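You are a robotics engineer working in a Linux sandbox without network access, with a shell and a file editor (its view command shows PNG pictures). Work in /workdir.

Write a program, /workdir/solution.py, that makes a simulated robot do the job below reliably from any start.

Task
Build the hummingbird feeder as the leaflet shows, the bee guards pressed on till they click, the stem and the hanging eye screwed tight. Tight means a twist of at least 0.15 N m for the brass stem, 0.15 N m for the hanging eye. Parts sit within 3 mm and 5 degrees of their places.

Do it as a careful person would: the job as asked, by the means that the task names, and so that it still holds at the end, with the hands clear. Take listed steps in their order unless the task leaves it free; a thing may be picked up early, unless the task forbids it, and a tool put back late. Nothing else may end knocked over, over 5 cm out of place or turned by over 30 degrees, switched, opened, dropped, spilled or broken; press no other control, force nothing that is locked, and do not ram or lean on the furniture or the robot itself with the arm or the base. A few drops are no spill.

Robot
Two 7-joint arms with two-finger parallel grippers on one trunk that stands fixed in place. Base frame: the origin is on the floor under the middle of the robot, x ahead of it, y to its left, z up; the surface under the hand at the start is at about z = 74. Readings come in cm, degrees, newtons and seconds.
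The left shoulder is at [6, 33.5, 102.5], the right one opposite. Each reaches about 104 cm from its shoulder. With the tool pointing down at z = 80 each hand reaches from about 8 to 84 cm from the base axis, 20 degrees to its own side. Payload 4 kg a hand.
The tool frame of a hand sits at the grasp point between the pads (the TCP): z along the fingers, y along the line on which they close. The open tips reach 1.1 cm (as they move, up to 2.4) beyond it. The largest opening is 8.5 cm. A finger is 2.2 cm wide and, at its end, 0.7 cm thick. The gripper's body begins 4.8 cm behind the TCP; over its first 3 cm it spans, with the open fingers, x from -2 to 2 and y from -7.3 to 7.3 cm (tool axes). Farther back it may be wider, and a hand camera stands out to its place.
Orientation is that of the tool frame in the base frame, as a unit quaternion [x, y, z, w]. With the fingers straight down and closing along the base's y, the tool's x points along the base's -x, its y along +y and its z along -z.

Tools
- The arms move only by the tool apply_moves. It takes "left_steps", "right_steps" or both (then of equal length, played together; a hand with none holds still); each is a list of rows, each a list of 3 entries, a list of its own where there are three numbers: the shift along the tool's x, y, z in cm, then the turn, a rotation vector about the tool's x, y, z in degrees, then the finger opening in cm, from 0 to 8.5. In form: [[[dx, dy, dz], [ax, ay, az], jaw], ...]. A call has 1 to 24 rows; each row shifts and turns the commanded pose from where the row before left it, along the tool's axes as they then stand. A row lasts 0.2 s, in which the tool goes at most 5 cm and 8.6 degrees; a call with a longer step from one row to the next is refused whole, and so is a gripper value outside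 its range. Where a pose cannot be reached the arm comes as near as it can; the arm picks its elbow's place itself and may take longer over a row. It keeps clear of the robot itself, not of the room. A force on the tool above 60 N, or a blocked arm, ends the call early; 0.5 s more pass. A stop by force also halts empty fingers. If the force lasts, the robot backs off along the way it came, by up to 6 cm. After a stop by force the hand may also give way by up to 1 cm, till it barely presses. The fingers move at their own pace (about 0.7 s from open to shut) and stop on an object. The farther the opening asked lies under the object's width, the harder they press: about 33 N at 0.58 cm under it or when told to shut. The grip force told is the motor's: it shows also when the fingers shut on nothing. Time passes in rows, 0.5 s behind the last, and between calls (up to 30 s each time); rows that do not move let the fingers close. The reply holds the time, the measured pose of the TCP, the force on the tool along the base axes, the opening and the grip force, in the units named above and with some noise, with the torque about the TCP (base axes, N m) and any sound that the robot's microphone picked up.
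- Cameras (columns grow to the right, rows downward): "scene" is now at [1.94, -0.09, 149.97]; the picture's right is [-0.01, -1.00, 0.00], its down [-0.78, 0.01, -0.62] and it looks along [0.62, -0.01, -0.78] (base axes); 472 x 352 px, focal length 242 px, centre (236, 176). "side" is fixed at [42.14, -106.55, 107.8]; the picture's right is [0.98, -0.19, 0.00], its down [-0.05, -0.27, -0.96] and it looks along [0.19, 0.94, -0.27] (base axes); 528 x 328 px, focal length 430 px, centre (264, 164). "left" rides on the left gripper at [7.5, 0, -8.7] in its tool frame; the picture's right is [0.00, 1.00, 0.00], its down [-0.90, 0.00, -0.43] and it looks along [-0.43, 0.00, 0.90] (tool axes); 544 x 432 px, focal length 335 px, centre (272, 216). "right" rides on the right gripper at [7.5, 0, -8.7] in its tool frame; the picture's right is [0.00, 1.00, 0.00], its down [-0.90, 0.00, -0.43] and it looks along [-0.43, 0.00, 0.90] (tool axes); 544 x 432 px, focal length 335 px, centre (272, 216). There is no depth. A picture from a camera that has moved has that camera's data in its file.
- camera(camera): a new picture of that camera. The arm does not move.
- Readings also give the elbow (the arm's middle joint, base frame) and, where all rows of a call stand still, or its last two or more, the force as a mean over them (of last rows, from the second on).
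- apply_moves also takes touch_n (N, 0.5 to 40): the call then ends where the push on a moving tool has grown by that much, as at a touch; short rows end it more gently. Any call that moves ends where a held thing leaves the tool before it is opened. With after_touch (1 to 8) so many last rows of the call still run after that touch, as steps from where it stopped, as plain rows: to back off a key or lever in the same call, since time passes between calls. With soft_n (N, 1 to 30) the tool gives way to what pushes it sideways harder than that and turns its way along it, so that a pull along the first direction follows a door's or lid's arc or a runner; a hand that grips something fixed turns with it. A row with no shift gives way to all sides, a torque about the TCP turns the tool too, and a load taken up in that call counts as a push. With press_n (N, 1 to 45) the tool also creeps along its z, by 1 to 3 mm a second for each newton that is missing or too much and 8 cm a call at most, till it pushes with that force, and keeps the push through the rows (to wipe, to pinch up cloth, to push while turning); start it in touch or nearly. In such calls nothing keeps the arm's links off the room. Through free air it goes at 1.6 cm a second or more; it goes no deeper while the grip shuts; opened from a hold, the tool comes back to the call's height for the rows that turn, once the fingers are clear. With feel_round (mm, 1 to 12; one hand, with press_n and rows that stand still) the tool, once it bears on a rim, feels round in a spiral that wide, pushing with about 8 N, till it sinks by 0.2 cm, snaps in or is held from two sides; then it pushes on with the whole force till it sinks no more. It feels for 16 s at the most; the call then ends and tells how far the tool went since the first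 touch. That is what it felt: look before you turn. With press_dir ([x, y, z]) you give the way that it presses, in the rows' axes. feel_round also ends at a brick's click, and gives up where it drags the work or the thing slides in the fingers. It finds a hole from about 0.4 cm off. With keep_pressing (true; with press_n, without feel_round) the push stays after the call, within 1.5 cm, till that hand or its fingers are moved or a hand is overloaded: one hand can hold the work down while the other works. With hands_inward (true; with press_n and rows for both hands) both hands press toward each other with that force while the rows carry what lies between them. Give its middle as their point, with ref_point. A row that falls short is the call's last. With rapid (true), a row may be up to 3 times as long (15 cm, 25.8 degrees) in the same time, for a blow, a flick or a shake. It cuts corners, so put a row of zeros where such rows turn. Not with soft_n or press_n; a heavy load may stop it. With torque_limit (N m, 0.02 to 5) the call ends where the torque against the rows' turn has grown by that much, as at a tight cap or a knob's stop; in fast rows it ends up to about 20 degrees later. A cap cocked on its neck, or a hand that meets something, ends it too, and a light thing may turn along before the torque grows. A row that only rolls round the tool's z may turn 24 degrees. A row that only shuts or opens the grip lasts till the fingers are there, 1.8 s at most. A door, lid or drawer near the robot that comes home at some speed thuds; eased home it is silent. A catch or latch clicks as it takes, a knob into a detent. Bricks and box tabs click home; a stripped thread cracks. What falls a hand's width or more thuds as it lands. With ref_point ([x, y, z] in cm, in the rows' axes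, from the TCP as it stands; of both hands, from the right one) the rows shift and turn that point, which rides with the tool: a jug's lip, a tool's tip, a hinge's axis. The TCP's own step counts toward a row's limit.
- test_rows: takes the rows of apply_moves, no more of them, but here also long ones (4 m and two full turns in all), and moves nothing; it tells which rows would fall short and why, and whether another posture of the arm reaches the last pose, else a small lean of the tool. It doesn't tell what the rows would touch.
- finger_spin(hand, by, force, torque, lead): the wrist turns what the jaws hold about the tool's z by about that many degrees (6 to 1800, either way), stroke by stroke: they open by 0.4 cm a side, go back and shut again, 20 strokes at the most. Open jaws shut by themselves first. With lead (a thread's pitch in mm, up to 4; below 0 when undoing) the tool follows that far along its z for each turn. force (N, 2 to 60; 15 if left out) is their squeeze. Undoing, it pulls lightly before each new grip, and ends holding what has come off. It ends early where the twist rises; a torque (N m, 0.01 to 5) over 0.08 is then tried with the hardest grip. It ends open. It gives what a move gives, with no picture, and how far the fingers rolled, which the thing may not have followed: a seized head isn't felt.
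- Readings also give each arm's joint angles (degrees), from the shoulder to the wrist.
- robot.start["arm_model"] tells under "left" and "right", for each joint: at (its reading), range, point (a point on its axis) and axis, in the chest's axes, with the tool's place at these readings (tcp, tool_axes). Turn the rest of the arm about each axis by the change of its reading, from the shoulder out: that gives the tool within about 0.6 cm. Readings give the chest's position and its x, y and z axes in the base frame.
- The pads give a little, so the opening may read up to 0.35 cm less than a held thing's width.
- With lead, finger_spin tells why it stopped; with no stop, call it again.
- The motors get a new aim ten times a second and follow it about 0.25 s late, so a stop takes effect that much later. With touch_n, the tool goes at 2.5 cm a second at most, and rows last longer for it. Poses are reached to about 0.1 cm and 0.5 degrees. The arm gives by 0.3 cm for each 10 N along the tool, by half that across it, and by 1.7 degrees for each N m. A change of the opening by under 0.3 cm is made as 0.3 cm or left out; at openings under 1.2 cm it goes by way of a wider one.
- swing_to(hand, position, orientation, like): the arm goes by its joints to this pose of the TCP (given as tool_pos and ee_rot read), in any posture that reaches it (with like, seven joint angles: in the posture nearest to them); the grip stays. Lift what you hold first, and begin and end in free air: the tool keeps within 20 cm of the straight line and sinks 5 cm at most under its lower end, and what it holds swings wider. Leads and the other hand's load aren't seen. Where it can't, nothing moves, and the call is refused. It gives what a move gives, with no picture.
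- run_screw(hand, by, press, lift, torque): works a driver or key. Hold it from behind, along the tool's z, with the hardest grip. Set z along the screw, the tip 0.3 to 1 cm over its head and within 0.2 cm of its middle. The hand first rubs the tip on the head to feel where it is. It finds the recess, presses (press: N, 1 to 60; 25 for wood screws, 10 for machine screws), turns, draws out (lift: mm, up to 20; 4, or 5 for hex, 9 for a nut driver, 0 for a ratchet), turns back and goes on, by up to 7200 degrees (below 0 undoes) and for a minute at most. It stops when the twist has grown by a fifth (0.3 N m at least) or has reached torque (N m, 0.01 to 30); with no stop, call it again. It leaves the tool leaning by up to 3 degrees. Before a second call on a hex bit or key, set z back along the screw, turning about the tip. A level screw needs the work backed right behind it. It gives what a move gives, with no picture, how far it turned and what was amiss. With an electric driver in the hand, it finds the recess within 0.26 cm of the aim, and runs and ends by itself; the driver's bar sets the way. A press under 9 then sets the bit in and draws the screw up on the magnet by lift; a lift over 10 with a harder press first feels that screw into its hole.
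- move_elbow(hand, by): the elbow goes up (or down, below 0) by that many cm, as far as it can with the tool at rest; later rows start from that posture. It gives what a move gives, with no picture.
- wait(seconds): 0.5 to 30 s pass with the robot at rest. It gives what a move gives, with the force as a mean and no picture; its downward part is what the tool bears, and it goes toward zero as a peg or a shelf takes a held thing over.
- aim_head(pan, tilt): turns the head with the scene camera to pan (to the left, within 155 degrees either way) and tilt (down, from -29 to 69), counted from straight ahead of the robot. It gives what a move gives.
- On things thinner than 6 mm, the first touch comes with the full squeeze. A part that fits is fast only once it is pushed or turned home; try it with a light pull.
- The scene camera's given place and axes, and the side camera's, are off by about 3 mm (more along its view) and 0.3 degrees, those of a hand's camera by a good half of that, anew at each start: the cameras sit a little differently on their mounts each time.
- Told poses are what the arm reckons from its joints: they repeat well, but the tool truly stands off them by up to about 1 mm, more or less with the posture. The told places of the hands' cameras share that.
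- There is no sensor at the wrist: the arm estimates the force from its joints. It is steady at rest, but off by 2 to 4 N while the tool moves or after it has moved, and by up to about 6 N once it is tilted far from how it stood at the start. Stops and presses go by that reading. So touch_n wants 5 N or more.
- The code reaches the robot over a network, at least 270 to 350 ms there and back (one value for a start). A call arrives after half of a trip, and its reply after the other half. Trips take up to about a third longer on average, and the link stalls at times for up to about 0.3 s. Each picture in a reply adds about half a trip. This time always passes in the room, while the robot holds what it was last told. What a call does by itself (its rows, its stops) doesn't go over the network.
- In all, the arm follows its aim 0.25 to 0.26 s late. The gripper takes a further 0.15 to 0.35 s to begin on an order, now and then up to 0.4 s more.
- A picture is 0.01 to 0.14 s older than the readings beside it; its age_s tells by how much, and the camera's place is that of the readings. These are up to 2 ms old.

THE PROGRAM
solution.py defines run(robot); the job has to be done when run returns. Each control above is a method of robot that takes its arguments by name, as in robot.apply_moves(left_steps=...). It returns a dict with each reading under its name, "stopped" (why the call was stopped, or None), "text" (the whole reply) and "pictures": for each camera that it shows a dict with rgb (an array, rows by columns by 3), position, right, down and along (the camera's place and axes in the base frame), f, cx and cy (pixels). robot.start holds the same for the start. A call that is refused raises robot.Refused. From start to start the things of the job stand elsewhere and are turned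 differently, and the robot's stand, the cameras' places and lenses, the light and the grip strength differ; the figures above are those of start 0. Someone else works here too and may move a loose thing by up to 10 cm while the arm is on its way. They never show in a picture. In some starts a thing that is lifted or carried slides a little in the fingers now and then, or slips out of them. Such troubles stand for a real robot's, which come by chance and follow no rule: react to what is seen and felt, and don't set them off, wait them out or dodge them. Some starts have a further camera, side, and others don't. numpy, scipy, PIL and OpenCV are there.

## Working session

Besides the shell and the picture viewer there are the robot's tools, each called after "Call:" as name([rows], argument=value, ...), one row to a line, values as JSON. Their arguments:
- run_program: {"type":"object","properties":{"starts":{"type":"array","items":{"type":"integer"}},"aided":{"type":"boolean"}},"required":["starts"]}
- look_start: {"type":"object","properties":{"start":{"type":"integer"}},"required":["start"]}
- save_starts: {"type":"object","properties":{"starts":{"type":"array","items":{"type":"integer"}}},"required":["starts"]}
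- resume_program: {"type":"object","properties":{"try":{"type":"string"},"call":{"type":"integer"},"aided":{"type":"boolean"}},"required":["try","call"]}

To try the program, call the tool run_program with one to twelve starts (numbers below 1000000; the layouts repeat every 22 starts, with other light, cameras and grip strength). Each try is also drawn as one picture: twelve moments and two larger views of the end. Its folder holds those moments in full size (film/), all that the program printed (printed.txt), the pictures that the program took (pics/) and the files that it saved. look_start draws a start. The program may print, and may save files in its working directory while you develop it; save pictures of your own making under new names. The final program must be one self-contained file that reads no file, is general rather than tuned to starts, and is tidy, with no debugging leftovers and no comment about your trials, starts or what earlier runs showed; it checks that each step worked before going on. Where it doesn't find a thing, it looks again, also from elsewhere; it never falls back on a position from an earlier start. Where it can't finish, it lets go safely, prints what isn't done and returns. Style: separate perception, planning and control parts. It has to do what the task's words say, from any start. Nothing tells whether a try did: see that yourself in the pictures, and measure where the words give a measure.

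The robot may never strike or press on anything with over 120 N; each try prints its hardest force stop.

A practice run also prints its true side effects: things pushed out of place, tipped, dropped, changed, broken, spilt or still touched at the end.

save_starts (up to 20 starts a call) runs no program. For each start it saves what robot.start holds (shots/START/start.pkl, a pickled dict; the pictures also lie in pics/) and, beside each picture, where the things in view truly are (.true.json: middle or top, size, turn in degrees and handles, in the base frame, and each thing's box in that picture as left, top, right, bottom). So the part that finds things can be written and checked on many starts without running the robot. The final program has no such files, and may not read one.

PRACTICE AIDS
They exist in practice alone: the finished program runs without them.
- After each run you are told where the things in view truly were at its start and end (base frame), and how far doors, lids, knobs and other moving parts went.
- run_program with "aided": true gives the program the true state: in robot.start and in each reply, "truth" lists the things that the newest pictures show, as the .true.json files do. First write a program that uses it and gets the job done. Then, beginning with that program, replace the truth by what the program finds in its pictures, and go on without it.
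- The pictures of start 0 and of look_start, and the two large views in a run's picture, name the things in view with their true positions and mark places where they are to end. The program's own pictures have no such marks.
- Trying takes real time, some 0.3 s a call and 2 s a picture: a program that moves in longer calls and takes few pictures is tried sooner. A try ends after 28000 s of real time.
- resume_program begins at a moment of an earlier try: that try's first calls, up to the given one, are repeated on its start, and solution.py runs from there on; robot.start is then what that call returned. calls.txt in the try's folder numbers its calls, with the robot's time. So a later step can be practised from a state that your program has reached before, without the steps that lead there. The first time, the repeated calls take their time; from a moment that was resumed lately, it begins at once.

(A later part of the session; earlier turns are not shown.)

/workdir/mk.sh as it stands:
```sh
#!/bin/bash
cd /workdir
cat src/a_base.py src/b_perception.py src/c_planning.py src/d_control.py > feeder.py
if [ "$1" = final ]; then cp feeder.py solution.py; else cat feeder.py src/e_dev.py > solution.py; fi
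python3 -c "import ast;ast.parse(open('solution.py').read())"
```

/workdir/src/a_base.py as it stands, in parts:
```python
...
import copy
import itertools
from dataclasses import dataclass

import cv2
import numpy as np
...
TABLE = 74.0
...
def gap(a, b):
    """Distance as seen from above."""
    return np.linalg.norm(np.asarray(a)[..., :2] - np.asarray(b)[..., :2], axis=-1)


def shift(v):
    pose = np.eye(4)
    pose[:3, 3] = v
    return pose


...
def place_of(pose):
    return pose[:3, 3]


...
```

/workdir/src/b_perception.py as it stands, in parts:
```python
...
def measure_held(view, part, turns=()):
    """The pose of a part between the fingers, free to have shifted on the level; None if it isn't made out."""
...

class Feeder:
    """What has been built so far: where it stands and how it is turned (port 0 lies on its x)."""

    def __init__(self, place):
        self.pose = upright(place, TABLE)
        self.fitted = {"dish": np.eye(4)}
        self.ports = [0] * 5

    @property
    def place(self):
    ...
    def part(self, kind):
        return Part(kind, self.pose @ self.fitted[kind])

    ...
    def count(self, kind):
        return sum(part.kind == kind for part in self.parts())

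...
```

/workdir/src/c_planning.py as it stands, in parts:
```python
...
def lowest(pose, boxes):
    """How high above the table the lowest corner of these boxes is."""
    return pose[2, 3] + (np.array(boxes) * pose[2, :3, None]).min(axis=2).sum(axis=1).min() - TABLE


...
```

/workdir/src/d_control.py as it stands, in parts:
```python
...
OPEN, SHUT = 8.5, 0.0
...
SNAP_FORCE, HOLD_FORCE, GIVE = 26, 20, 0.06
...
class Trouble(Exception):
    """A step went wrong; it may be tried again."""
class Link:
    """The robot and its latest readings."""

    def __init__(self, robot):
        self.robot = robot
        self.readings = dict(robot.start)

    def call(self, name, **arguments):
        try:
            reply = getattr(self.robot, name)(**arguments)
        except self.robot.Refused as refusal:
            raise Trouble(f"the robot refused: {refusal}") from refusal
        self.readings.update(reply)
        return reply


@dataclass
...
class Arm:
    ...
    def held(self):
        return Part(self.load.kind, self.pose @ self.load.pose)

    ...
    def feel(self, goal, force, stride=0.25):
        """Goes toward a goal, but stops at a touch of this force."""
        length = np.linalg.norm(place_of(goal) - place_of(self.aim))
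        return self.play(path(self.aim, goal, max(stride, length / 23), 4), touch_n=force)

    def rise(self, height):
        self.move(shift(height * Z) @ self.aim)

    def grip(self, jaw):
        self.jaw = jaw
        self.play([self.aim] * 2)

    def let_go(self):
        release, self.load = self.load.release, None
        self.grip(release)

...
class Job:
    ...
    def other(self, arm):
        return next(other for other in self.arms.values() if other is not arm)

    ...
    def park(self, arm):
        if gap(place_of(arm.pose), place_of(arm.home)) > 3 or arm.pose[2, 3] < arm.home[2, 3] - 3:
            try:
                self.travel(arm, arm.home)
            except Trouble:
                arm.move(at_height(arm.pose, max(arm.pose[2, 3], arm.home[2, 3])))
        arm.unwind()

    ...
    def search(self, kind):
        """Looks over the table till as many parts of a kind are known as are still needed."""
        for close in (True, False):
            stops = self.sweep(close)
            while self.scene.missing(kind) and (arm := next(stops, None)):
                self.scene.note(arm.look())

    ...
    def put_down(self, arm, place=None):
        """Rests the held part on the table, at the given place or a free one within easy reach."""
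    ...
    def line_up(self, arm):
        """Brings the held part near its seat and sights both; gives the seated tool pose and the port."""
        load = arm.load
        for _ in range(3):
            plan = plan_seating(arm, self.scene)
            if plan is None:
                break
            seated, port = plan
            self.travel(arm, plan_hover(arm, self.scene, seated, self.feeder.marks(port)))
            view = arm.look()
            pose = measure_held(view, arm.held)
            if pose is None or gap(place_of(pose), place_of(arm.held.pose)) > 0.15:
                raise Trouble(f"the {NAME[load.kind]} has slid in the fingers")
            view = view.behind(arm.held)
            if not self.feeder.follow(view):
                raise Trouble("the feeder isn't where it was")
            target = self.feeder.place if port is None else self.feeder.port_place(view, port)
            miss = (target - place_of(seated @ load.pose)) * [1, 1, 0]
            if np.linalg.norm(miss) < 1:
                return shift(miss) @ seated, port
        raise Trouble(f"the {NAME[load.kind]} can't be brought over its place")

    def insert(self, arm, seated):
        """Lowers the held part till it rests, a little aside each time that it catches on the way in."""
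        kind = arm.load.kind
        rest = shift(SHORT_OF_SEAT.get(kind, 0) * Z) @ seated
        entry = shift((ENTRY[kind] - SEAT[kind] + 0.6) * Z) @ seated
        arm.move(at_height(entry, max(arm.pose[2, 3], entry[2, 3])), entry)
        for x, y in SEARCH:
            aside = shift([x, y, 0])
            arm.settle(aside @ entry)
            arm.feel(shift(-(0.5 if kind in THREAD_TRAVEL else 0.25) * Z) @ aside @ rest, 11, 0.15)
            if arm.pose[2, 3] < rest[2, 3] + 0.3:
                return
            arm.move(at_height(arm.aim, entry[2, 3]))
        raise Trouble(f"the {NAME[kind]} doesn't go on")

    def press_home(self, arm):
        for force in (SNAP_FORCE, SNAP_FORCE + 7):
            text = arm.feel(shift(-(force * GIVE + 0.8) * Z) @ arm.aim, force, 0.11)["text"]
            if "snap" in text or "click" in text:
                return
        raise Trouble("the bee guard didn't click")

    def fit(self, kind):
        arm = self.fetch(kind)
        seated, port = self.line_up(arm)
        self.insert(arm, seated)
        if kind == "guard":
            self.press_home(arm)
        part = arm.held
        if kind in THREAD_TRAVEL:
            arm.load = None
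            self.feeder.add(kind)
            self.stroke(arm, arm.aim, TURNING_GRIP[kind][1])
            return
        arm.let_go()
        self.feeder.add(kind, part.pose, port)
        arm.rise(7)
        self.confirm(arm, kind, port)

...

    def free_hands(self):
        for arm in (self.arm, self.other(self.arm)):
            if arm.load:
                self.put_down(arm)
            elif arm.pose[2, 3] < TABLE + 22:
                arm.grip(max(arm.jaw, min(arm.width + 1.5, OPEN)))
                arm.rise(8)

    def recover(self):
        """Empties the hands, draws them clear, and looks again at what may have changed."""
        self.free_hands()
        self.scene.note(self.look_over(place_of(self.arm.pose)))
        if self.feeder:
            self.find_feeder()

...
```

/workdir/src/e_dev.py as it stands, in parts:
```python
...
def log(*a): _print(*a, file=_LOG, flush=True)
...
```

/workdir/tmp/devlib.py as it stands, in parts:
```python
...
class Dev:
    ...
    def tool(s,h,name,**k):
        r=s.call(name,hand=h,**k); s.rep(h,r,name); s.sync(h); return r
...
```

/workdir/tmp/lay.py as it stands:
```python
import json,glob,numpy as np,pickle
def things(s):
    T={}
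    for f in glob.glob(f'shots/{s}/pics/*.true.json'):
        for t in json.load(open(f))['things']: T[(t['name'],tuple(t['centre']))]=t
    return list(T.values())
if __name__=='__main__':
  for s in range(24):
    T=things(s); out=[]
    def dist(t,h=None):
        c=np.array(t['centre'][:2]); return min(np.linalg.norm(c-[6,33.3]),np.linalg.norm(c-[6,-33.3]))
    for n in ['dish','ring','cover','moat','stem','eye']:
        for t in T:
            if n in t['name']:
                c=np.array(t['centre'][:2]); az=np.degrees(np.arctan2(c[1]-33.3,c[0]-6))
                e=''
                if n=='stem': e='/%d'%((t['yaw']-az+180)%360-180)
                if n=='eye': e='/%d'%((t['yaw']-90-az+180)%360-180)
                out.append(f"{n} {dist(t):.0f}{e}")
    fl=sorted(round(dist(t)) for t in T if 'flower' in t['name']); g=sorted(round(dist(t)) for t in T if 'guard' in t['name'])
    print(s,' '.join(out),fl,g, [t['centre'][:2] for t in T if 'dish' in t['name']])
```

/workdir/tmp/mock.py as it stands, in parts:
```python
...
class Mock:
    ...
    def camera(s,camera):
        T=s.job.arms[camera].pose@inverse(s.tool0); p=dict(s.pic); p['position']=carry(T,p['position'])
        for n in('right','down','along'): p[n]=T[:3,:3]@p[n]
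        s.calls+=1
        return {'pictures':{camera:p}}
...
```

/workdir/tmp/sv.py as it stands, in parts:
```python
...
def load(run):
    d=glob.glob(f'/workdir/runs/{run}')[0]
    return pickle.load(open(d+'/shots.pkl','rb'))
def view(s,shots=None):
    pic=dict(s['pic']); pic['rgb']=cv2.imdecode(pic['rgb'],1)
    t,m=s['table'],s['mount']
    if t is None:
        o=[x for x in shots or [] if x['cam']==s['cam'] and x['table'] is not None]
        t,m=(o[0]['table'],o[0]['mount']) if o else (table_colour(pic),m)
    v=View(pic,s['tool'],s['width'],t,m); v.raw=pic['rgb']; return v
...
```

```bash
cd /workdir; cat tmp/sv.py; grep -n "measure_held" runs/022_start0/log.txt | cut -c1-200
```

```text
"""usage: sv.py run_dir idx [idx...] -> tmp/m.png"""
import sys,pickle,glob; sys.path[:0]=['/workdir','/workdir/tmp']
from feeder import *
np.set_printoptions(suppress=True,precision=2,linewidth=200)
def load(run):
    d=glob.glob(f'/workdir/runs/{run}')[0]
    return pickle.load(open(d+'/shots.pkl','rb'))
def view(s,shots=None):
    pic=dict(s['pic']); pic['rgb']=cv2.imdecode(pic['rgb'],1)
    t,m=s['table'],s['mount']
    if t is None:
        o=[x for x in shots or [] if x['cam']==s['cam'] and x['table'] is not None]
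        t,m=(o[0]['table'],o[0]['mount']) if o else (table_colour(pic),m)
    v=View(pic,s['tool'],s['width'],t,m); v.raw=pic['rgb']; return v
def feeder_of(s):
    f=Feeder((0,0)); f.pose,f.fitted,f.ports=s['feeder'][0].copy(),dict(s['feeder'][1]),list(s['feeder'][2]); return f
def held_of(s): return Part(s['load'][0],s['tool']@s['load'][1])
def outline(im,v,part,col):
    m=v.draw(part.shape,part.pose).astype(np.uint8); im[(m>0)&~(cv2.erode(m,np.ones((3,3)))>0)]=col
def render(s,shots,over=True):
    v=view(s,shots); im=v.raw.copy()
    if over and s['load']: outline(im,v,held_of(s),(0,255,255))
    cv2.putText(im,f"{s['n']} {s['tag'][-40:]}",(3,12),0,0.42,(255,255,0),1)
    return im
def sheet(ims,cols=3,name='/workdir/tmp/m.png',scale=1):
    ims=list(ims); ims+=[ims[0]*0]*(-len(ims)%cols if len(ims)>cols else 0)
    im=np.vstack([np.hstack(ims[i:i+cols]) for i in range(0,len(ims),cols)])
    cv2.imwrite(name,cv2.resize(im,None,fx=scale,fy=scale,interpolation=cv2.INTER_AREA if scale<1 else cv2.INTER_CUBIC)[...,::-1])
if __name__=='__main__':
    S=load(sys.argv[1]); idx=list(map(int,sys.argv[2:])); sheet([render(S[i],S) for i in idx],3 if len(idx)!=4 else 2,scale=1 if len(idx)<=4 else 0.8)
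71:      measure_held (0.0) shift [0.03 0.01 0.  ] dish [58.13 -1.54 77.2 ] t0 q1.00 true [58.0, -1.5, 77.2] yaw 55.0 tilt 0 err [ 0.13 -0.04]
86:      measure_held (0.0) shift [-0.  0.  0.] dish [ 41.02 -21.06  77.2 ] t0 q1.00 true [40.9, -21.0, 77.2] yaw 55.0 tilt 0 err [ 0.12 -0.06]
104:      measure_held (0.0) shift [0.01 0.59 0.  ] ring [65.44 24.06 74.8 ] t0 q1.00 true [65.4, 24.1, 74.8] yaw -72.0 tilt 0 err [ 0.04 -0.04]
109:      measure_held (0.1) shift [0.01 0.05 0.  ] ring [57.14 -0.89 82.61] t0 q1.00 true [57.2, -0.9, 82.7] yaw -127.0 tilt 0 err [-0.06  0.01]
128:      measure_held (0.0) shift [ 0.04 -0.01 -0.  ] cover [ 63.32 -29.65  75.45] t0 q1.00 true [63.3, -29.6, 75.5] yaw -167.0 tilt 0 err [ 0.02 -0.05]
133:      measure_held (0.0) shift [ 0.04 -0.06  0.  ] cover [ 53.92 -13.76  87.91] t0 q1.00 true [53.8, -13.7, 87.9] yaw -143.0 tilt 0 err [ 0.12 -0.06]
154:      measure_held (0.0) shift [-0.   -0.09  0.  ] stem [42.76 18.36 75.  ] t95 q1.00 true [42.9, 18.3, 75.0] yaw -46.0 tilt 95 err [-0.14  0.06]
170:      measure_held (0.0) shift [0.03 0.01 0.  ] stem [50.98 22.95 78.7 ] t0 q1.00 true [51.0, 22.9, 78.7] yaw -81.0 tilt 0 err [-0.02  0.05]
175:      measure_held (0.0) shift [ 0.05 -0.26  0.  ] stem [57.56 -2.78 87.7 ] t0 q1.00 true [57.5, -2.5, 87.7] yaw -114.0 tilt 0 err [ 0.06 -0.28]
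196:      measure_held (0.0) shift [-0.04  0.01  0.  ] stem [62.91 23.04 78.7 ] t0 q1.00 true [63.0, 23.0, 78.7] yaw -81.0 tilt 0 err [-0.09  0.04]
201:      measure_held (0.0) shift [ 0.06 -0.41  0.  ] stem [57.16 -2.85 87.55] t0 q1.00 true [57.2, -2.5, 87.6] yaw -105.0 tilt 0 err [-0.04 -0.35]
222:      measure_held (0.0) shift [-0.04  0.    0.  ] stem [62.99 22.93 78.7 ] t0 q1.00 true [63.0, 22.9, 78.7] yaw -80.0 tilt 0 err [-0.01  0.03]
227:      measure_held (0.0) shift [ 0.02 -0.2   0.  ] stem [57.13 -2.69 87.68] t0 q1.00 true [57.1, -2.4, 87.5] yaw -105.0 tilt 0 err [ 0.03 -0.29]
248:      measure_held (0.0) shift [-0.02  0.05  0.  ] stem [63.06 23.07 78.7 ] t0 q1.00 true [63.1, 23.0, 78.7] yaw -80.0 tilt 0 err [-0.04  0.07]
253:      measure_held (0.0) shift [-0.06 -0.34  0.  ] stem [56.86 -2.75 87.47] t0 q1.00 true [56.9, -2.4, 87.5] yaw -113.0 tilt 0 err [-0.04 -0.35]
274:      measure_held (0.0) shift [0.01 0.   0.  ] stem [63.11 23.   78.7 ] t0 q1.00 true [63.1, 23.0, 78.7] yaw -80.0 tilt 0 err [0.01 0.  ]
279:      measure_held (0.0) shift [-0.    0.11  0.  ] stem [56.84 -2.36 87.72] t0 q1.00 true [56.9, -2.4, 87.7] yaw -113.0 tilt 0 err [-0.06  0.04]
357:      measure_held (0.0) shift [-0.01  0.01  0.  ] flower [47.44  9.93 74.6 ] t0 q1.00 true [47.5, 9.9, 74.6] yaw 104.0 tilt 0 err [-0.06  0.03]
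362:      measure_held (0.0) shift [ 0.01 -0.02 -0.  ] flower [47.97 -1.27 81.86] t0 q1.00 true [48.0, -1.3, 81.9] yaw 125.0 tilt 0 err [-0.03  0.03]
369:      measure_held (0.0) shift [-0.09 -0.08  0.  ] flower [52.48 -4.34 82.91] t0 q1.00 true [52.6, -4.3, 82.9] yaw 61.0 tilt 0 err [-0.12 -0.04]
391:      measure_held (0.0) shift [0.04 0.03 0.  ] flower [44.39 -8.49 74.6 ] t0 q1.00 true [44.3, -8.5, 74.6] yaw 125.0 tilt 0 err [0.09 0.01]
396:      measure_held (0.0) shift [-0.03  0.03  0.  ] flower [59.11 -8.23 82.86] t0 q1.00 true [59.1, -8.2, 82.9] yaw 94.0 tilt 0 err [ 0.01 -0.03]
428:      measure_held (0.0) shift [ 0.03 -0.02 -0.  ] flower [ 48.74 -30.11  74.6 ] t0 q1.00 true [48.7, -30.1, 74.6] yaw -151.0 tilt 0 err [ 0.04 -0.01]
433:      measure_held (0.0) shift [ 0.18 -0.05  0.  ] flower [64.87 -4.42 82.87] t0 q1.00 true [64.7, -4.4, 82.9] yaw -99.0 tilt 0 err [ 0.17 -0.02]
454:      measure_held (0.0) shift [0.02 0.03 0.  ] flower [ 63.09 -22.91  74.6 ] t0 q1.00 true [63.0, -22.9, 74.6] yaw -111.0 tilt 0 err [ 0.09 -0.01]
459:      measure_held (0.0) shift [ 0.07 -0.04 -0.  ] flower [64.86 -4.43 82.89] t0 q1.00 true [64.7, -4.4, 82.9] yaw -91.0 tilt 0 err [ 0.16 -0.03]
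481:      measure_held (0.0) shift [ 0.03  0.16 -0.  ] flower [ 86.94 -34.55  74.6 ] t0 q1.00 true [86.9, -34.8, 74.6] yaw 130.0 tilt 0 err [0.04 0.25]
487:      measure_held (0.0) shift [ 0.02  0.35 -0.  ] flower [61.08  5.21 82.88] t0 q1.00 true [60.9, 4.9, 82.9] yaw 54.0 tilt 0 err [0.18 0.31]
509:      measure_held (0.0) shift [ 0.09 -0.09  0.  ] flower [ 65.3  -26.85  74.6 ] t0 q1.00 true [65.1, -26.9, 74.6] yaw 11.0 tilt 0 err [0.2  0.05]
515:      measure_held (0.0) shift [0.04 0.01 0.  ] flower [62.26  3.72 82.78] t0 q1.00 true [62.1, 3.5, 82.8] yaw 30.0 tilt 0 err [0.16 0.22]
535:      measure_held (0.0) shift [ 0.03 -0.04 -0.  ] flower [ 63.37 -57.    74.6 ] t0 q1.00 true [63.2, -57.0, 74.6] yaw 154.0 tilt 0 err [ 0.17 -0.  ]
541:      measure_held (0.0) shift [0.13 0.   0.  ] flower [55.37  3.7  82.96] t0 q1.00 true [55.3, 3.5, 82.9] yaw -99.0 tilt 0 err [0.07 0.2 ]
569:      measure_held (0.0) shift [ 0.16 -0.11  0.  ] guard [ 65.51 -42.67  74.78] t0 q1.00 true [65.3, -42.8, 74.8] yaw -22.0 tilt 0 err [0.21 0.13]
574:      measure_held (0.0) shift [ 0.01 -0.03  0.  ] guard [55.67 -8.04 83.09] t0 q1.00 true [55.5, -8.2, 83.1] yaw 14.0 tilt 0 err [0.17 0.16]
597:      measure_held (0.0) shift [ 0.08 -0.07  0.  ] guard [ 46.23 -42.61  74.78] t0 q1.00 true [46.0, -42.7, 74.8] yaw 141.0 tilt 0 err [0.23 0.09]
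602:      measure_held (0.0) shift [ 0.16 -0.04  0.  ] guard [52.49 -2.65 82.15] t0 q1.00 true [52.5, -2.8, 82.2] yaw -120.0 tilt 0 err [-0.01  0.15]
623:      measure_held (0.0) shift [0.12 0.12 0.  ] guard [ 63.3  -22.89  74.78] t0 q1.00 true [63.2, -23.1, 74.8] yaw -140.0 tilt 0 err [0.1  0.21]
628:      measure_held (0.0) shift [ 0.01 -0.04  0.  ] guard [61.77 -6.12 83.08] t0 q1.00 true [61.8, -6.3, 83.1] yaw -128.0 tilt 0 err [-0.03  0.18]
```

```bash
cd /workdir; python3 tmp/sv.py 022_start0 30 31 36 75 84 101
```

```text
(no output)
```

View /workdir/tmp/m.png

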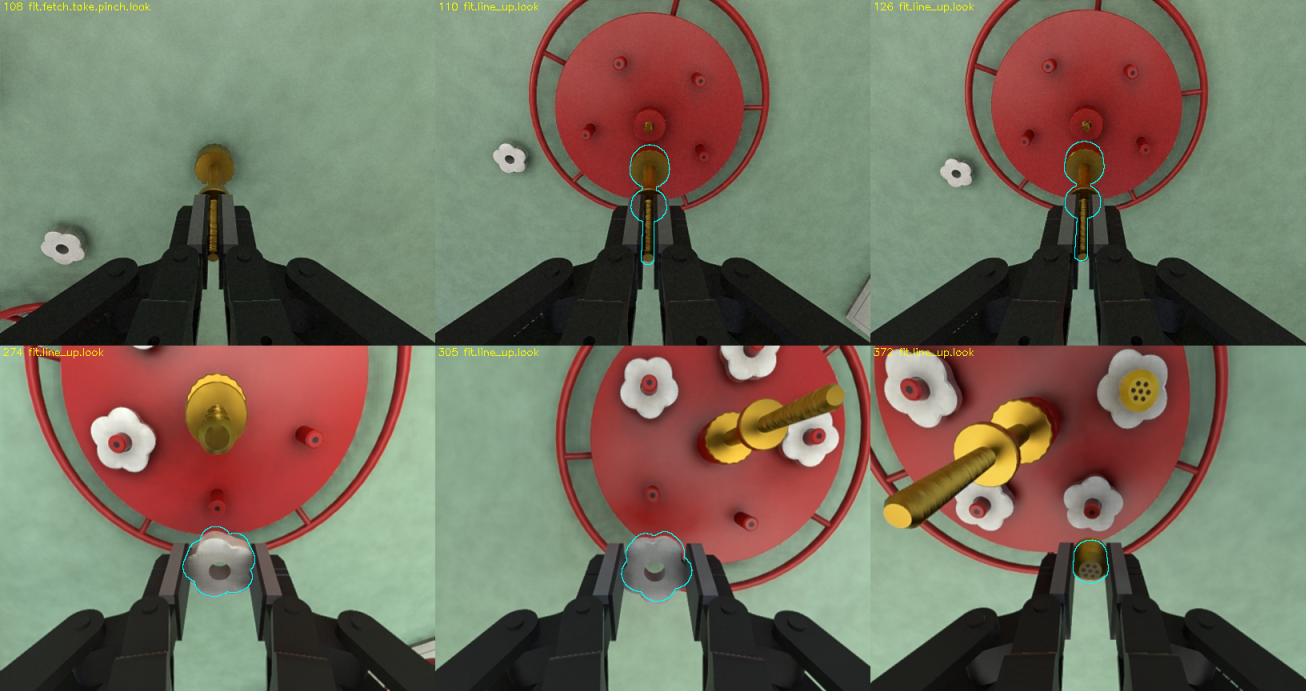

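```bash
cd /workdir; python3 - <<'E'
import re
p='src/d_control.py'; s=open(p).read()
def rep(a,b,cnt=1):
    global s
    assert s.count(a)>=1,(a,s.count(a)); s=s.replace(a,b)
rep('''    """The robot and its latest readings."""

    def __init__(self, robot):
        self.robot = robot
        self.readings = dict(robot.start)
''','''    """The robot, its latest readings, and the number of clicks that it has heard."""

    def __init__(self, robot):
        self.robot = robot
        self.readings = dict(robot.start)
        self.clicks = 0
''')
rep('''        self.readings.update(reply)
        return reply
''','''        self.readings.update(reply)
        self.clicks += bool(re.search("heard:.*(snap|click)", reply["text"]))
        return reply
''')
rep('''            pose = measure_held(view, arm.held)
            if pose is None or gap(place_of(pose), place_of(arm.held.pose)) > 0.15:
                raise''','''            if has_slid(view, arm.held):
                raise''')
rep('''        kind = arm.load.kind
        rest = shift''','''        kind, clicks = arm.load.kind, self.link.clicks
        rest = shift''')
rep('''            if arm.pose[2, 3] < rest[2, 3] + 0.3:
                return''','''            if arm.pose[2, 3] < rest[2, 3] + 0.3 or self.link.clicks > clicks:
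                return''')
rep('''    def press_home(self, arm):
        for force in (SNAP_FORCE, SNAP_FORCE + 7):
            text = arm.feel(shift(-(force * GIVE + 0.8) * Z) @ arm.aim, force, 0.11)["text"]
            if "snap" in text or "click" in text:
                return
        raise Trouble("the bee guard didn't click")
''','''    def press_home(self, arm, clicks):
        """Presses on the held guard, harder each time, till more clicks than these have been heard."""
        for force in (SNAP_FORCE, SNAP_FORCE + 7, SNAP_FORCE + 14):
            if self.link.clicks == clicks:
                arm.feel(shift(-(force * GIVE + 0.8) * Z) @ arm.aim, force, 0.11)
        if self.link.clicks == clicks:
            raise Trouble("the bee guard didn't click")
''')
rep('''        self.insert(arm, seated)
        if kind == "guard":
            self.press_home(arm)
''','''        clicks = self.link.clicks
        self.insert(arm, seated)
        if kind == "guard":
            self.press_home(arm, clicks)
''')
rep('''    def free_hands(self):
        for arm in (self.arm, self.other(self.arm)):
            if arm.load:
                self.put_down(arm)
            elif arm.pose[2, 3] < TABLE + 22:
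                arm.grip(max(arm.jaw, min(arm.width + 1.5, OPEN)))
                arm.rise(8)

    def recover(self):
        """Empties the hands, draws them clear, and looks again at what may have changed."""
        self.free_hands()
''','''    def free_hand(self, arm):
        """Puts down what a hand holds, or else opens it a little and draws it up."""
        if arm.load:
            self.put_down(arm)
        elif arm.pose[2, 3] < TABLE + 22:
            arm.grip(max(arm.jaw, min(arm.width + 1.5, OPEN)))
            arm.rise(8)

    def withdraw(self):
        """Takes both hands home, empty; a part for which no place is found is lowered where it is."""
        for arm in (self.arm, self.other(self.arm)):
            with suppress(Trouble):
                self.free_hand(arm)
            with suppress(Trouble):
                if arm.load:
                    arm.feel(shift(-lowest(arm.pose, arm.boxes) * Z) @ arm.aim, 7)
                    arm.let_go()
                    arm.rise(10)
                self.park(arm)

    def recover(self):
        """Empties the hands, draws them clear, and looks again at what may have changed."""
        for arm in (self.arm, self.other(self.arm)):
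            self.free_hand(arm)
''')
rep('''            self.free_hands()
        for arm in (self.arm, self.other(self.arm)):
            self.park(arm)
''','''        self.withdraw()
''')
open(p,'w').write(s)
p='src/a_base.py'; s=open(p).read()
rep('''import itertools
''','''import itertools
import re
from contextlib import suppress
''')
open(p,'w').write(s)
p='src/b_perception.py'; s=open(p).read()
rep('''class Feeder:
''','''def has_slid(view, part):
    """Whether a held part has moved in the fingers; one that sinks seems to come toward the camera."""
    pose = measure_held(view, part)
    if pose is None:
        return True
    moved = place_of(pose) - place_of(part.pose)
    return moved @ view.tool[:3, 0] > 0.22 or np.linalg.norm(moved) > 0.55


class Feeder:
''')
open(p,'w').write(s)
E
grep -n "screw_down" tmp/mock.py; grep -n "measure_held\|snap" tmp/mock.py; cat tmp/mockall.sh
```

```text
68:        if sys._getframe(1).f_code.co_name=='screw_down':
21:    def out(s,h,pose,q,stopped=None,text='snap'):
65:    F.measure_held=lambda v,p,turns=(): p.pose
cd /workdir; (timeout 570 python3 tmp/mock.py 0 1 2 3 4 5 6 7 8 9 10 > tmp/o1.txt 2>&1 &  timeout 570 python3 tmp/mock.py 11 12 13 14 15 16 17 18 19 20 21 > tmp/o2.txt 2>&1; wait); cat tmp/o1.txt tmp/o2.txt | sed 's/swing left; //g;s/swing right; //g;s/The feeder is built./OK/' | cut -c1-300
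```

```bash
cd /workdir; cat tmp/mock.py
```

```text
import sys,pickle,time,os; sys.path[:0]=['/workdir','/workdir/tmp']
import feeder as F
from feeder import *
import lay, data
np.set_printoptions(suppress=True,precision=1,linewidth=200)
def parts_of(s):
    out=[]
    for t in lay.things(s):
        k=data.NAMES.get(t['name'])
        if not k: continue
        if k=='stem': pose=resting(k,t['centre'],95.4,t['yaw'])
        elif k=='eye': pose=resting(k,t['centre'],103,t['yaw']-90)
        else: pose=resting(k,t['centre'],0,t['yaw'])
        if not any(gap(o.middle,t['centre'])<1.5 for o in out): out.append(Part(k,pose))
    return out
class Mock:
    Refused=RuntimeError
    def __init__(s,st): s.start=st; s.calls=0; s.rows=0; s.notes=[]; s.pic=st['pictures']['left']; s.t0=None
    def bind(s,job):
        s.job=job; s.tool0=job.arms['left'].pose; s.w={h:8.5 for h in SIDE}; s.grasp=None
    def out(s,h,pose,q,stopped=None,text='snap'):
        return {h+'_tool_pos':place_of(pose),h+'_ee_rot':Rotation.from_matrix(pose[:3,:3]).as_quat(),h+'_joint angles':q,h+'_width':s.w[h],'stopped':stopped,'text':text,h+'_moment':[0,0,0.3*(s.w[h]<3)]}
    def apply_moves(s,**k):
        h='left' if 'left_steps' in k else 'right'; a=s.job.arms[h]; pose=a.pose; q=a.joints[None]; s.calls+=1
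        rows=k[h+'_steps']; assert 1<=len(rows)<=24
        obst=s.job.scene.obstacles(); route=[]
        for d,r,j in rows:
            s.rows+=1
            assert np.linalg.norm(d)<=5 and (np.linalg.norm(r)<=8.6 or np.linalg.norm(r[:2])<1e-3 and np.linalg.norm(r)<=24),(d,r)
            st=shift(d); st[:3,:3]=Rotation.from_rotvec(r,degrees=True).as_matrix(); pose=pose@st; route.append(pose[None])
        q,m=a.chain.follow(q,route)
        if m[0]<1 and sum('MARGIN' in n for n in s.notes)<2: s.notes.append(f'MARGIN {m[0]:.0f} {h} {sys._getframe(4).f_code.co_name}/{sys._getframe(5).f_code.co_name} {q[0]}')
        s.w[h]=j if j>0 else (a.load.width if a.load else s.grasp or 0.5)
        return s.out(h,pose,q[0])
    def wait(s,seconds): return {}
    def swing_to(s,hand,position,orientation,like):
        a=s.job.arms[hand]; s.notes.append(f'swing {hand}'); q,m=a.chain.follow(np.array([like]),[a.home[None]]); return s.out(hand,a.home,q[0])
    def camera(s,camera):
        T=s.job.arms[camera].pose@inverse(s.tool0); p=dict(s.pic); p['position']=carry(T,p['position'])
        for n in('right','down','along'): p[n]=T[:3,:3]@p[n]
        s.calls+=1
        return {'pictures':{camera:p}}
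def play(seed):
    st=pickle.load(open(f'shots/{seed}/start.pkl','rb')); m=Mock(st); job=Job(m); m.bind(job)
    parts=parts_of(seed); sc=job.scene
    def first_look():
        for a in job.sweep(False): a.table=np.array([130,160,120.])
        sc.loose=list(parts); C=sc.CELLS; sc.viewed[:]=True; sc.bare=(C[...,0]>23)&(C[...,0]<100)&(abs(C[...,1])<72); sc.finish_chart()
        for kind in COUNT:
            while sc.missing(kind):
                p=sc.CELLS[(free_radius(sc,sc.CELLS.reshape(-1,3)).reshape(sc.room.shape)>RADIUS[kind]+4)&(sc.room>14)]; m.notes.append('added '+kind); sc.loose.append(Part(kind,resting(kind,p[np.random.RandomState(0).randint(len(p))],SIDEWAYS_TILT[kind]*(kind in THREAD_TRAVEL))))
    job.first_look=first_look
    sc.note=lambda v: list(sc.loose)
    def sight(arm,part):
        m.calls+=1
        if part not in sc.loose: sc.loose.append(part)
        part.pose=resting(part.kind,part.middle,*( (0,azimuth(part.pose[:3,0])) if part.standing else (SIDEWAYS_TILT[part.kind],azimuth(part.pose[:3,2]))))
        return part
    job.sight=sight
    p0=job.pinch
    def pinch(arm,part,grasp):
        m.grasp=grasp.handle.width; p0(arm,part,grasp); lean=np.degrees(np.linalg.norm(split(grasp.pose[None])[0]))
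        if grasp.purpose!='fit' or lean>1: m.notes.append(f'{part.kind}:{grasp.purpose}{lean:.0f}')
    job.pinch=pinch
    F.measure_held=lambda v,p,turns=(): p.pose
    n=[0]
    def follow(f,v):
        if sys._getframe(1).f_code.co_name=='screw_down':
            n[0]+=1
            if n[0]%3==0: f.pose=f.pose@turn(Z,-33)
        return True
    Feeder.follow=follow; Feeder.shows=lambda *a: True; Feeder.find_ports=lambda *a: True
    Feeder.port_place=lambda f,v,port: f.seat('cover',port)[:3,3]
    F.print=lambda *a: m.notes.append(' '.join(a)) if 'twist' not in a[0] else None
    t=time.time(); job.build()
    print(seed,m.calls,m.rows,f'{time.time()-t:.0f}s',job.site[:2],'; '.join(m.notes))
if __name__=='__main__':
    for s in (map(int,sys.argv[1:]) if sys.argv[1:] else range(22)): play(s)
```

```bash
cd /workdir; sed -i "s/text='snap'/text='heard: snap'/; s/sys._getframe(1).f_code.co_name=='screw_down'/sys._getframe(2).f_code.co_name=='screw_down'/" tmp/mock.py; ./mk.sh; timeout 300 python3 tmp/mock.py 0 19
```

```text
Traceback (most recent call last):
  File "/workdir/tmp/mock.py", line 78, in <module>
    for s in (map(int,sys.argv[1:]) if sys.argv[1:] else range(22)): play(s)
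                                                                     ~~~~^^^
  File "/workdir/tmp/mock.py", line 75, in play
    t=time.time(); job.build()
                   ~~~~~~~~~^^
  File "/workdir/feeder.py", line 1829, in build
    self.attempt(left[0][1], *left[0][2])
    ~~~~~~~~~~~~^^^^^^^^^^^^^^^^^^^^^^^^^
  File "/workdir/feeder.py", line 1810, in attempt
    return step(*arguments)
  File "/workdir/feeder.py", line 1585, in place_dish
    self.put_down(self.fetch("dish"), self.site)
                  ~~~~~~~~~~^^^^^^^^
  File "/workdir/feeder.py", line 1569, in fetch
    arm, purpose = self.take(parts)
                   ~~~~~~~~~^^^^^^^
  File "/workdir/feeder.py", line 1523, in take
    self.pinch(arm, parts[0], grasp)
    ~~~~~~~~~~^^^^^^^^^^^^^^^^^^^^^^
  File "/workdir/tmp/mock.py", line 62, in pinch
    m.grasp=grasp.handle.width; p0(arm,part,grasp); lean=np.degrees(np.linalg.norm(split(grasp.pose[None])[0]))
                                ~~^^^^^^^^^^^^^^^^
  File "/workdir/feeder.py", line 1541, in pinch
    view = arm.look()
  File "/workdir/feeder.py", line 1329, in look
    return self.view_of(self.picture())
                        ~~~~~~~~~~~~^^
  File "/workdir/feeder.py", line 1323, in picture
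    return self.link.call("camera", camera=self.hand)["pictures"][self.hand]
           ~~~~~~~~~~~~~~^^^^^^^^^^^^^^^^^^^^^^^^^^^^
  File "/workdir/feeder.py", line 1263, in call
    self.clicks += bool(re.search("heard:.*(snap|click)", reply["text"]))
                                                          ~~~~~^^^^^^^^
KeyError: 'text'
```

```bash
cd /workdir; sed -i "s/return {'pictures':{camera:p}}/return {'pictures':{camera:p},'text':''}/; s/def wait(s,seconds): return {}/def wait(s,seconds): return {'text':''}/" tmp/mock.py; timeout 300 python3 tmp/mock.py 0 19
```

```text
0 163 1162 5s [57. -1.] swing left; stem:raise40; Trouble: the holding fingers didn't meet the cover.; Trouble: the holding fingers didn't meet the cover.; Trouble: the holding fingers didn't meet the cover.; Trouble: the holding fingers didn't meet the cover.; Trouble: the holding fingers didn't meet the cover.; Not done: brass stem tightened, flower put on, flower put on, flower put on, flower put on, flower put on, bee guard put on, bee guard put on, bee guard put on, bee guard put on, bee guard put on, ant moat put on, hanging eye put on, hanging eye screwed down, hanging eye tightened.
19 182 1257 6s [43.  6.] swing right; swing left; stem:bring0; stem:raise40; Trouble: the holding fingers didn't meet the cover.; Trouble: the holding fingers didn't meet the cover.; Trouble: the holding fingers didn't meet the cover.; Trouble: the holding fingers didn't meet the cover.; Trouble: the holding fingers didn't meet the cover.; Not done: brass stem tightened, flower put on, flower put on, flower put on, flower put on, flower put on, bee guard put on, bee guard put on, bee guard put on, bee guard put on, bee guard put on, ant moat put on, hanging eye put on, hanging eye screwed down, hanging eye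 tightened.
```

Call:
run_program(starts=[0,1,2,11], aided=true)

```text
start 0: the program ran to its end; ended at 350 s after 144 calls; force stops 0; side effects: none; picture: runs/023_start0/film.png
truly, at the start (base frame, cm): nectar dish middle [68.1, -3.5, 77.2], turned 57.0 degrees; perch ring middle [65.4, 23.5, 74.8], turned -76.0 degrees; feeder cover middle [63.2, -29.7, 75.4], turned -166.0 degrees; flower middle [47.5, 9.9, 74.6], turned 104.0 degrees; flower middle [86.9, -34.9, 74.6], turned 130.0 degrees; flower middle [63.2, -57.0, 74.6], turned 154.0 degrees; flower middle [44.2, -8.5, 74.6], turned 125.0 degrees; flower middle [48.7, -30.1, 74.6], turned -152.0 degrees; ant moat middle [34.6, 16.3, 75.4], turned 140.0 degrees; bee guard middle [73.7, -46.7, 74.8], turned 88.0 degrees; bee guard middle [46.8, -52.6, 74.8], turned 72.0 degrees; bee guard middle [68.8, -46.7, 74.8], turned 77.0 degrees; bee guard middle [65.1, -42.8, 74.8], turned -21.0 degrees; bee guard middle [46.0, -42.7, 74.8], turned 141.0 degrees; brass stem middle [42.9, 18.3, 75.0], turned -52.0 degrees; hanging eye middle [43.8, 37.4, 74.8], turned -132.0 degrees
truly, at the end (base frame, cm): nectar dish middle [58.0, -1.7, 77.2], turned 88.0 degrees; perch ring middle [58.0, -1.8, 76.3], turned -111.0 degrees; feeder cover middle [58.0, -1.7, 78.3], turned -135.0 degrees; flower middle [47.5, 9.9, 74.6], turned 104.0 degrees; flower middle [86.9, -34.9, 74.6], turned 130.0 degrees; flower middle [63.2, -57.0, 74.6], turned 154.0 degrees; flower middle [44.2, -8.5, 74.6], turned 125.0 degrees; flower middle [48.7, -30.1, 74.6], turned -152.0 degrees; ant moat middle [34.6, 16.3, 75.4], turned 140.0 degrees; bee guard middle [73.7, -46.7, 74.8], turned 88.0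 degrees; bee guard middle [46.8, -52.6, 74.8], turned 72.0 degrees; bee guard middle [68.8, -46.7, 74.8], turned 77.0 degrees; bee guard middle [65.1, -42.8, 74.8], turned -21.0 degrees; bee guard middle [46.0, -42.7, 74.8], turned 141.0 degrees; brass stem middle [58.0, -1.7, 84.1], turned -115.0 degrees; hanging eye middle [43.8, 37.4, 74.8], turned -132.0 degrees
62 Trouble: the fingers missed the cover.
127 Trouble: the right arm didn't get through: None.
131 Trouble: the right arm didn't get through: None.
133 Trouble: the right arm didn't get through: None.
135 Trouble: the right arm didn't get through: None.
137 Trouble: the right arm didn't get through: None.
137 Not done: brass stem tightened, flower put on, flower put on, flower put on, flower put on, flower put on, bee guard put on, bee guard put on, bee guard put on, bee guard put on, bee guard put on, ant moat put on, hanging eye put on, hanging eye screwed down, hanging eye tightened.
144 calls, 350 s robot, 266 s real

start 1: the program ran to its end; ended at 448 s after 209 calls; force stops 0; side effects: none; picture: runs/023_start1/film.png
truly, at the start (base frame, cm): nectar dish middle [63.4, 6.6, 77.2], turned -77.0 degrees; perch ring middle [70.0, 30.0, 74.8], turned -97.0 degrees; feeder cover middle [69.0, -18.0, 75.4], turned -90.0 degrees; flower middle [57.3, -23.4, 74.6], turned 139.0 degrees; flower middle [39.6, 3.3, 74.6], turned 135.0 degrees; flower middle [49.3, -42.2, 74.6], turned -46.0 degrees; flower middle [39.9, -18.0, 74.6], turned -134.0 degrees; flower middle [69.9, -6.3, 74.6], turned -13.0 degrees; ant moat middle [50.5, 47.0, 75.4], turned 167.0 degrees; bee guard middle [80.1, -31.1, 74.8], turned 164.0 degrees; bee guard middle [50.1, -19.4, 74.8], turned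 135.0 degrees; bee guard middle [77.3, -1.7, 74.8], turned -175.0 degrees; bee guard middle [68.4, -32.9, 74.8], turned 33.0 degrees; bee guard middle [55.6, -33.8, 74.8], turned -96.0 degrees; brass stem middle [47.5, 22.9, 75.0], turned -9.0 degrees; hanging eye middle [75.8, 50.3, 74.8], turned 155.0 degrees
truly, at the end (base frame, cm): nectar dish middle [53.1, -1.7, 77.2], turned -126.0 degrees; perch ring middle [53.2, -1.7, 76.3], turned 171.0 degrees; feeder cover middle [53.2, -1.8, 78.3], turned -97.0 degrees; flower middle [56.9, -5.3, 78.4], turned -159.0 degrees; flower middle [48.1, -1.2, 78.4], turned 120.0 degrees; flower middle [52.2, 3.2, 78.4], turned -72.0 degrees; flower middle [51.0, -6.5, 78.4], turned 167.0 degrees; flower middle [57.6, 0.6, 78.4], turned 73.0 degrees; ant moat middle [50.5, 47.0, 75.4], turned 167.0 degrees; bee guard middle [80.1, -31.1, 74.8], turned 164.0 degrees; bee guard middle [51.0, -6.4, 79.8], turned 102.0 degrees; bee guard middle [77.2, -1.7, 74.8], turned -172.0 degrees; bee guard middle [68.4, -32.9, 74.8], turned 33.0 degrees; bee guard middle [55.6, -33.8, 74.8], turned -96.0 degrees; brass stem middle [53.1, -1.7, 84.4], turned 18.0 degrees; hanging eye middle [75.8, 50.3, 74.8], turned 155.0 degrees
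110 The brass stem took a twist of 0.22 N m.
204 Trouble: no free way for the right arm.
204 Trouble: no free way for the right arm.
204 Trouble: no free way for the right arm.
204 Trouble: no free way for the right arm.
204 Trouble: no free way for the right arm.
204 Not done: bee guard put on, bee guard put on, bee guard put on, bee guard put on, ant moat put on, hanging eye put on, hanging eye screwed down, hanging eye tightened.
209 calls, 448 s robot, 377 s real

start 2: the program ran to its end; ended at 624 s after 268 calls; force stops 0; side effects: none; picture: runs/023_start2/film.png
truly, at the start (base frame, cm): nectar dish middle [62.1, -1.2, 77.2], turned -87.0 degrees; perch ring middle [65.0, 25.0, 74.8], turned -90.0 degrees; feeder cover middle [61.1, -24.1, 75.4], turned -166.0 degrees; flower middle [47.6, 0.8, 74.6], turned 64.0 degrees; flower middle [60.5, -41.4, 74.6], turned 158.0 degrees; flower middle [44.4, -32.0, 74.6], turned -174.0 degrees; flower middle [45.4, -22.0, 74.6], turned -61.0 degrees; flower middle [41.8, -7.0, 74.6], turned -79.0 degrees; ant moat middle [46.3, 19.4, 75.4], turned 127.0 degrees; bee guard middle [37.8, -25.8, 74.8], turned 114.0 degrees; bee guard middle [82.6, -39.7, 74.8], turned 16.0 degrees; bee guard middle [82.6, -30.3, 74.8], turned -149.0 degrees; bee guard middle [42.3, -38.8, 74.8], turned 130.0 degrees; bee guard middle [80.1, -9.6, 74.8], turned -102.0 degrees; brass stem middle [55.1, 10.7, 75.0], turned -124.0 degrees; hanging eye middle [60.9, 41.0, 74.8], turned 64.0 degrees
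truly, at the end (base frame, cm): nectar dish middle [55.9, -4.7, 77.2], turned 148.0 degrees; perch ring middle [55.8, -4.7, 76.3], turned 110.0 degrees; feeder cover middle [55.9, -4.8, 78.3], turned 85.0 degrees; flower middle [57.9, -0.1, 78.4], turned 86.0 degrees; flower middle [60.9, -5.3, 78.4], turned -171.0 degrees; flower middle [51.5, -7.4, 78.4], turned 114.0 degrees; flower middle [57.0, -9.7, 78.4], turned -75.0 degrees; flower middle [52.1, -1.4, 78.4], turned -75.0 degrees; ant moat middle [46.3, 19.4, 75.4], turned 127.0 degrees; bee guard middle [37.8, -25.8, 74.8], turned 114.0 degrees; bee guard middle [82.6, -39.7, 74.8], turned 16.0 degrees; bee guard middle [82.6, -30.3, 74.8], turned -149.0 degrees; bee guard middle [42.3, -38.8, 74.8], turned 130.0 degrees; bee guard middle [80.0, -9.6, 74.8], turned -100.0 degrees; brass stem middle [55.9, -4.7, 84.1], turned 150.0 degrees; hanging eye middle [60.9, 41.0, 74.8], turned 64.0 degrees
154 The brass stem took a twist of 0.05 N m.
160 The brass stem took a twist of 0.04 N m.
166 The brass stem took a twist of 0.08 N m.
172 The brass stem took a twist of 0.29 N m.
253 Trouble: the bee guard isn't where it was.
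264 Trouble: no free way for the right arm.
264 Trouble: no free way for the right arm.
264 Trouble: no free way for the right arm.
264 Trouble: no free way for the right arm.
264 Not done: bee guard put on, bee guard put on, bee guard put on, bee guard put on, bee guard put on, ant moat put on, hanging eye put on, hanging eye screwed down, hanging eye tightened.
268 calls, 624 s robot, 574 s real

start 11: the program ran to its end; ended at 942 s after 393 calls; force stops 0; side effects: none; picture: runs/023_start11/film.png
truly, at the start (base frame, cm): nectar dish middle [52.4, -10.2, 77.2], turned -25.0 degrees; perch ring middle [48.5, 17.9, 74.8], turned -87.0 degrees; feeder cover middle [71.1, -36.9, 75.4], turned 65.0 degrees; flower middle [49.7, -47.0, 74.6], turned 86.0 degrees; flower middle [73.9, -15.3, 74.6], turned 22.0 degrees; flower middle [73.3, -61.3, 74.6], turned 26.0 degrees; flower middle [65.9, -54.7, 74.6], turned 102.0 degrees; flower middle [50.3, -28.2, 74.6], turned 83.0 degrees; ant moat middle [86.2, 27.1, 75.4], turned -60.0 degrees; bee guard middle [56.4, -50.8, 74.8], turned 90.0 degrees; bee guard middle [41.9, -45.5, 74.8], turned -67.0 degrees; bee guard middle [68.9, -22.6, 74.8], turned 18.0 degrees; bee guard middle [51.0, -35.6, 74.8], turned 149.0 degrees; bee guard middle [47.3, -42.2, 74.8], turned -142.0 degrees; brass stem middle [70.0, 32.2, 75.0], turned 57.0 degrees; hanging eye middle [80.7, 9.7, 74.8], turned 90.0 degrees
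truly, at the end (base frame, cm): nectar dish middle [49.8, -3.0, 77.2], turned -155.0 degrees; perch ring middle [49.8, -3.0, 76.3], turned -99.0 degrees; feeder cover middle [49.8, -3.0, 78.3], turned -17.0 degrees; flower middle [48.3, -7.9, 78.4], turned 171.0 degrees; flower middle [53.8, 0.1, 78.4], turned 137.0 degrees; flower middle [48.0, 1.8, 78.4], turned -2.0 degrees; flower middle [44.7, -3.2, 78.4], turned 138.0 degrees; flower middle [53.9, -5.9, 78.4], turned 140.0 degrees; ant moat middle [49.9, -3.0, 86.4], turned -83.0 degrees; bee guard middle [48.1, 1.8, 79.8], turned 130.0 degrees; bee guard middle [53.8, 0.1, 79.8], turned 75.0 degrees; bee guard middle [53.9, -5.9, 79.8], turned 70.0 degrees; bee guard middle [48.3, -7.9, 79.8], turned -146.0 degrees; bee guard middle [44.7, -3.1, 79.8], turned -13.0 degrees; brass stem middle [49.8, -3.0, 84.1], turned 91.0 degrees; hanging eye middle [49.8, -3.0, 90.4], turned 130.0 degrees
139 The brass stem took a twist of 0.32 N m.
384 The hanging eye took a twist of 0.36 N m.
387 The feeder is built.
393 calls, 942 s robot, 1017 s real
```

```bash
cd /workdir; cat > tmp/tr.sh <<'E'
#!/bin/bash
# usage: tr.sh run  [before] : context of troubles
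grep -n -B${2:-5} ">>> Trouble" /workdir/runs/$1/log.txt | sed 's/stopped in row/stop row/; s/ (\(right\|left\) hand): the force on the tool changed by as mu//; s/   */ /g' | cut -c1-${3:-210}
E
chmod +x tmp/tr.sh; tmp/tr.sh 023_start0 7 | head -50
```

```text
91-58 fit.fetch.take.sight.look shot 19
92- sight (0.4) cover [ 63.27 -29.64 75.45] t0 q0.91 true [63.2, -29.7, 75.4] yaw -166.0 tilt 0 err [0.07 0.06]
93- plan_grasp (0.1) cover right fit 0.5 [ 63.27 -29.64 77.51] y-60 l0
94-59 fit.fetch.take.pinch.travel.move 126s r 8 [ 63.3 -29.66 80.28] y-60 l0.1 w 4.22 F [-1 0 3] M -0.15 q [-17 57 -40 76 38 61 91] 
95-60 fit.fetch.take.pinch.feel 128s r 6 [ 63.26 -29.61 77.43] y-60 l0.1 w 4.22 F [-1 -1 2] M -0.13 q [-16 59 -39 77 39 58 90] 
96-61 fit.fetch.take.pinch.grip 130s r 2 [ 63.29 -29.62 77.51] y-60 l0.1 w 0.89 F [ 0 -1 2] M -0.03 q [-16 59 -39 77 39 58 90] 
97-62 fit.fetch.take.pinch.grip 131s r 2 [ 63.29 -29.62 77.51] y-60 l0.1 w 4.19 F [-1 -1 1] M -0.05 q [-16 59 -39 77 39 58 90] 
98:>>> Trouble: the fingers missed the cover.
--
195- follow (0.0) True [58. -1.65] spin -75.5 true [58.0, -1.7, 77.2] yaw 88.0 tilt 0 err [-0. 0.05]
196-125 tighten_stem.move 305s l 5 [57.95 -1.63 95.02] y-74 l0.2 w 3.17 F [0 0 0] M -0.14 q [ 57 60 73 52 -56 96 -114] 
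197-126 tighten_stem.hold_down.sight_feeder.look shot 41
198- follow (0.0) True [57.96 -1.69] spin -75.5 true [58.0, -1.7, 77.2] yaw 88.0 tilt 0 err [-0.04 0.01]
199- find_ports (0.1) True spin -81.0 true [58.0, -1.7, 78.3] yaw -135.0 tilt 0 err [-0.04 0.01]
200- plan_hold (0.0) [51.85 -0.72 80.37] y-9 l35
201-127 tighten_stem.hold_down.travel.move 308s r 17 [ 45.87 -10.42 91.92] y-28 l26.7 w 0.0 F [-1 -1 1] M 0.0 q [ 11 26 -44 115 60 49 59] right hand out of reach, approached as far as the arm can: row 12 (row
202:>>> Trouble: the right arm didn't get through: None.
203-128 recover.free_hand.grip 310s l 2 [57.92 -1.76 94.96] y-74 l0.1 w 4.65 F [-2 1 -1] M -0.08 q [ 57 60 73 52 -56 96 -114] 
204-129 recover.free_hand.rise.move 312s l 5 [ 57.89 -1.71 103.04] y-74 l0.0 w 4.65 F [ 0 0 -1] M -0.05 q [ 52 56 71 38 -55 106 -120] 
205-130 recover.free_hand.grip 314s r 2 [ 45.88 -10.49 91.95] y-28 l26.7 w 1.49 F [-1 -1 1] M 0.01 q [ 11 26 -44 115 60 49 59] 
206-131 recover.free_hand.rise.move 315s r 5 [46.19 -8.18 95.7 ] y-24 l28.7 w 1.49 F [-2 0 0] M -0.16 q [ 12 25 -46 110 58 54 66] right hand out of reach, approached as far as the arm can: row 3 (row 
207:>>> Trouble: the right arm didn't get through: None.
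208-132 recover.free_hand.grip 317s r 2 [46.19 -8.2 95.69] y-24 l28.8 w 3.0 F [-1 -2 0] M 0.19 q [ 13 25 -46 110 58 55 66] 
209-133 recover.free_hand.rise.move 318s r 6 [46.19 -8.2 95.7 ] y-24 l28.8 w 3.0 F [-1 -2 0] M 0.18 q [ 13 25 -46 110 58 55 66] right hand out of reach, approached as far as the arm can: row 1 (row 
210:>>> Trouble: the right arm didn't get through: None.
211-134 recover.free_hand.grip 319s r 2 [46.19 -8.2 95.7 ] y-24 l28.8 w 4.49 F [-1 -2 1] M 0.18 q [ 13 25 -46 110 58 55 66] 
212-135 recover.free_hand.rise.move 322s r 7 [46.26 -7.82 97.29] y-23 l28.8 w 4.49 F [-1 0 0] M -0.15 q [ 32 18 -19 108 43 47 79] right hand out of reach, approached as far as the arm can: row 2 (row 
213:>>> Trouble: the right arm didn't get through: None.
214-136 recover.look_over.use.park.travel.move 327s r 20 [ 43.9 -49.53 86.85] y-96 l4.3 w 4.49 F [-1 0 2] M -0.03 q [-37 30 -17 104 8 50 102] 
215-137 recover.look_over.use.park.move 329s r 5 [ 41.96 -51.37 92.45] y-99 l6.1 w 4.49 F [ 1 0 -2] M 0.17 q [-42 25 -18 100 4 61 105] 
216:>>> Trouble: the right arm didn't get through: None.
```

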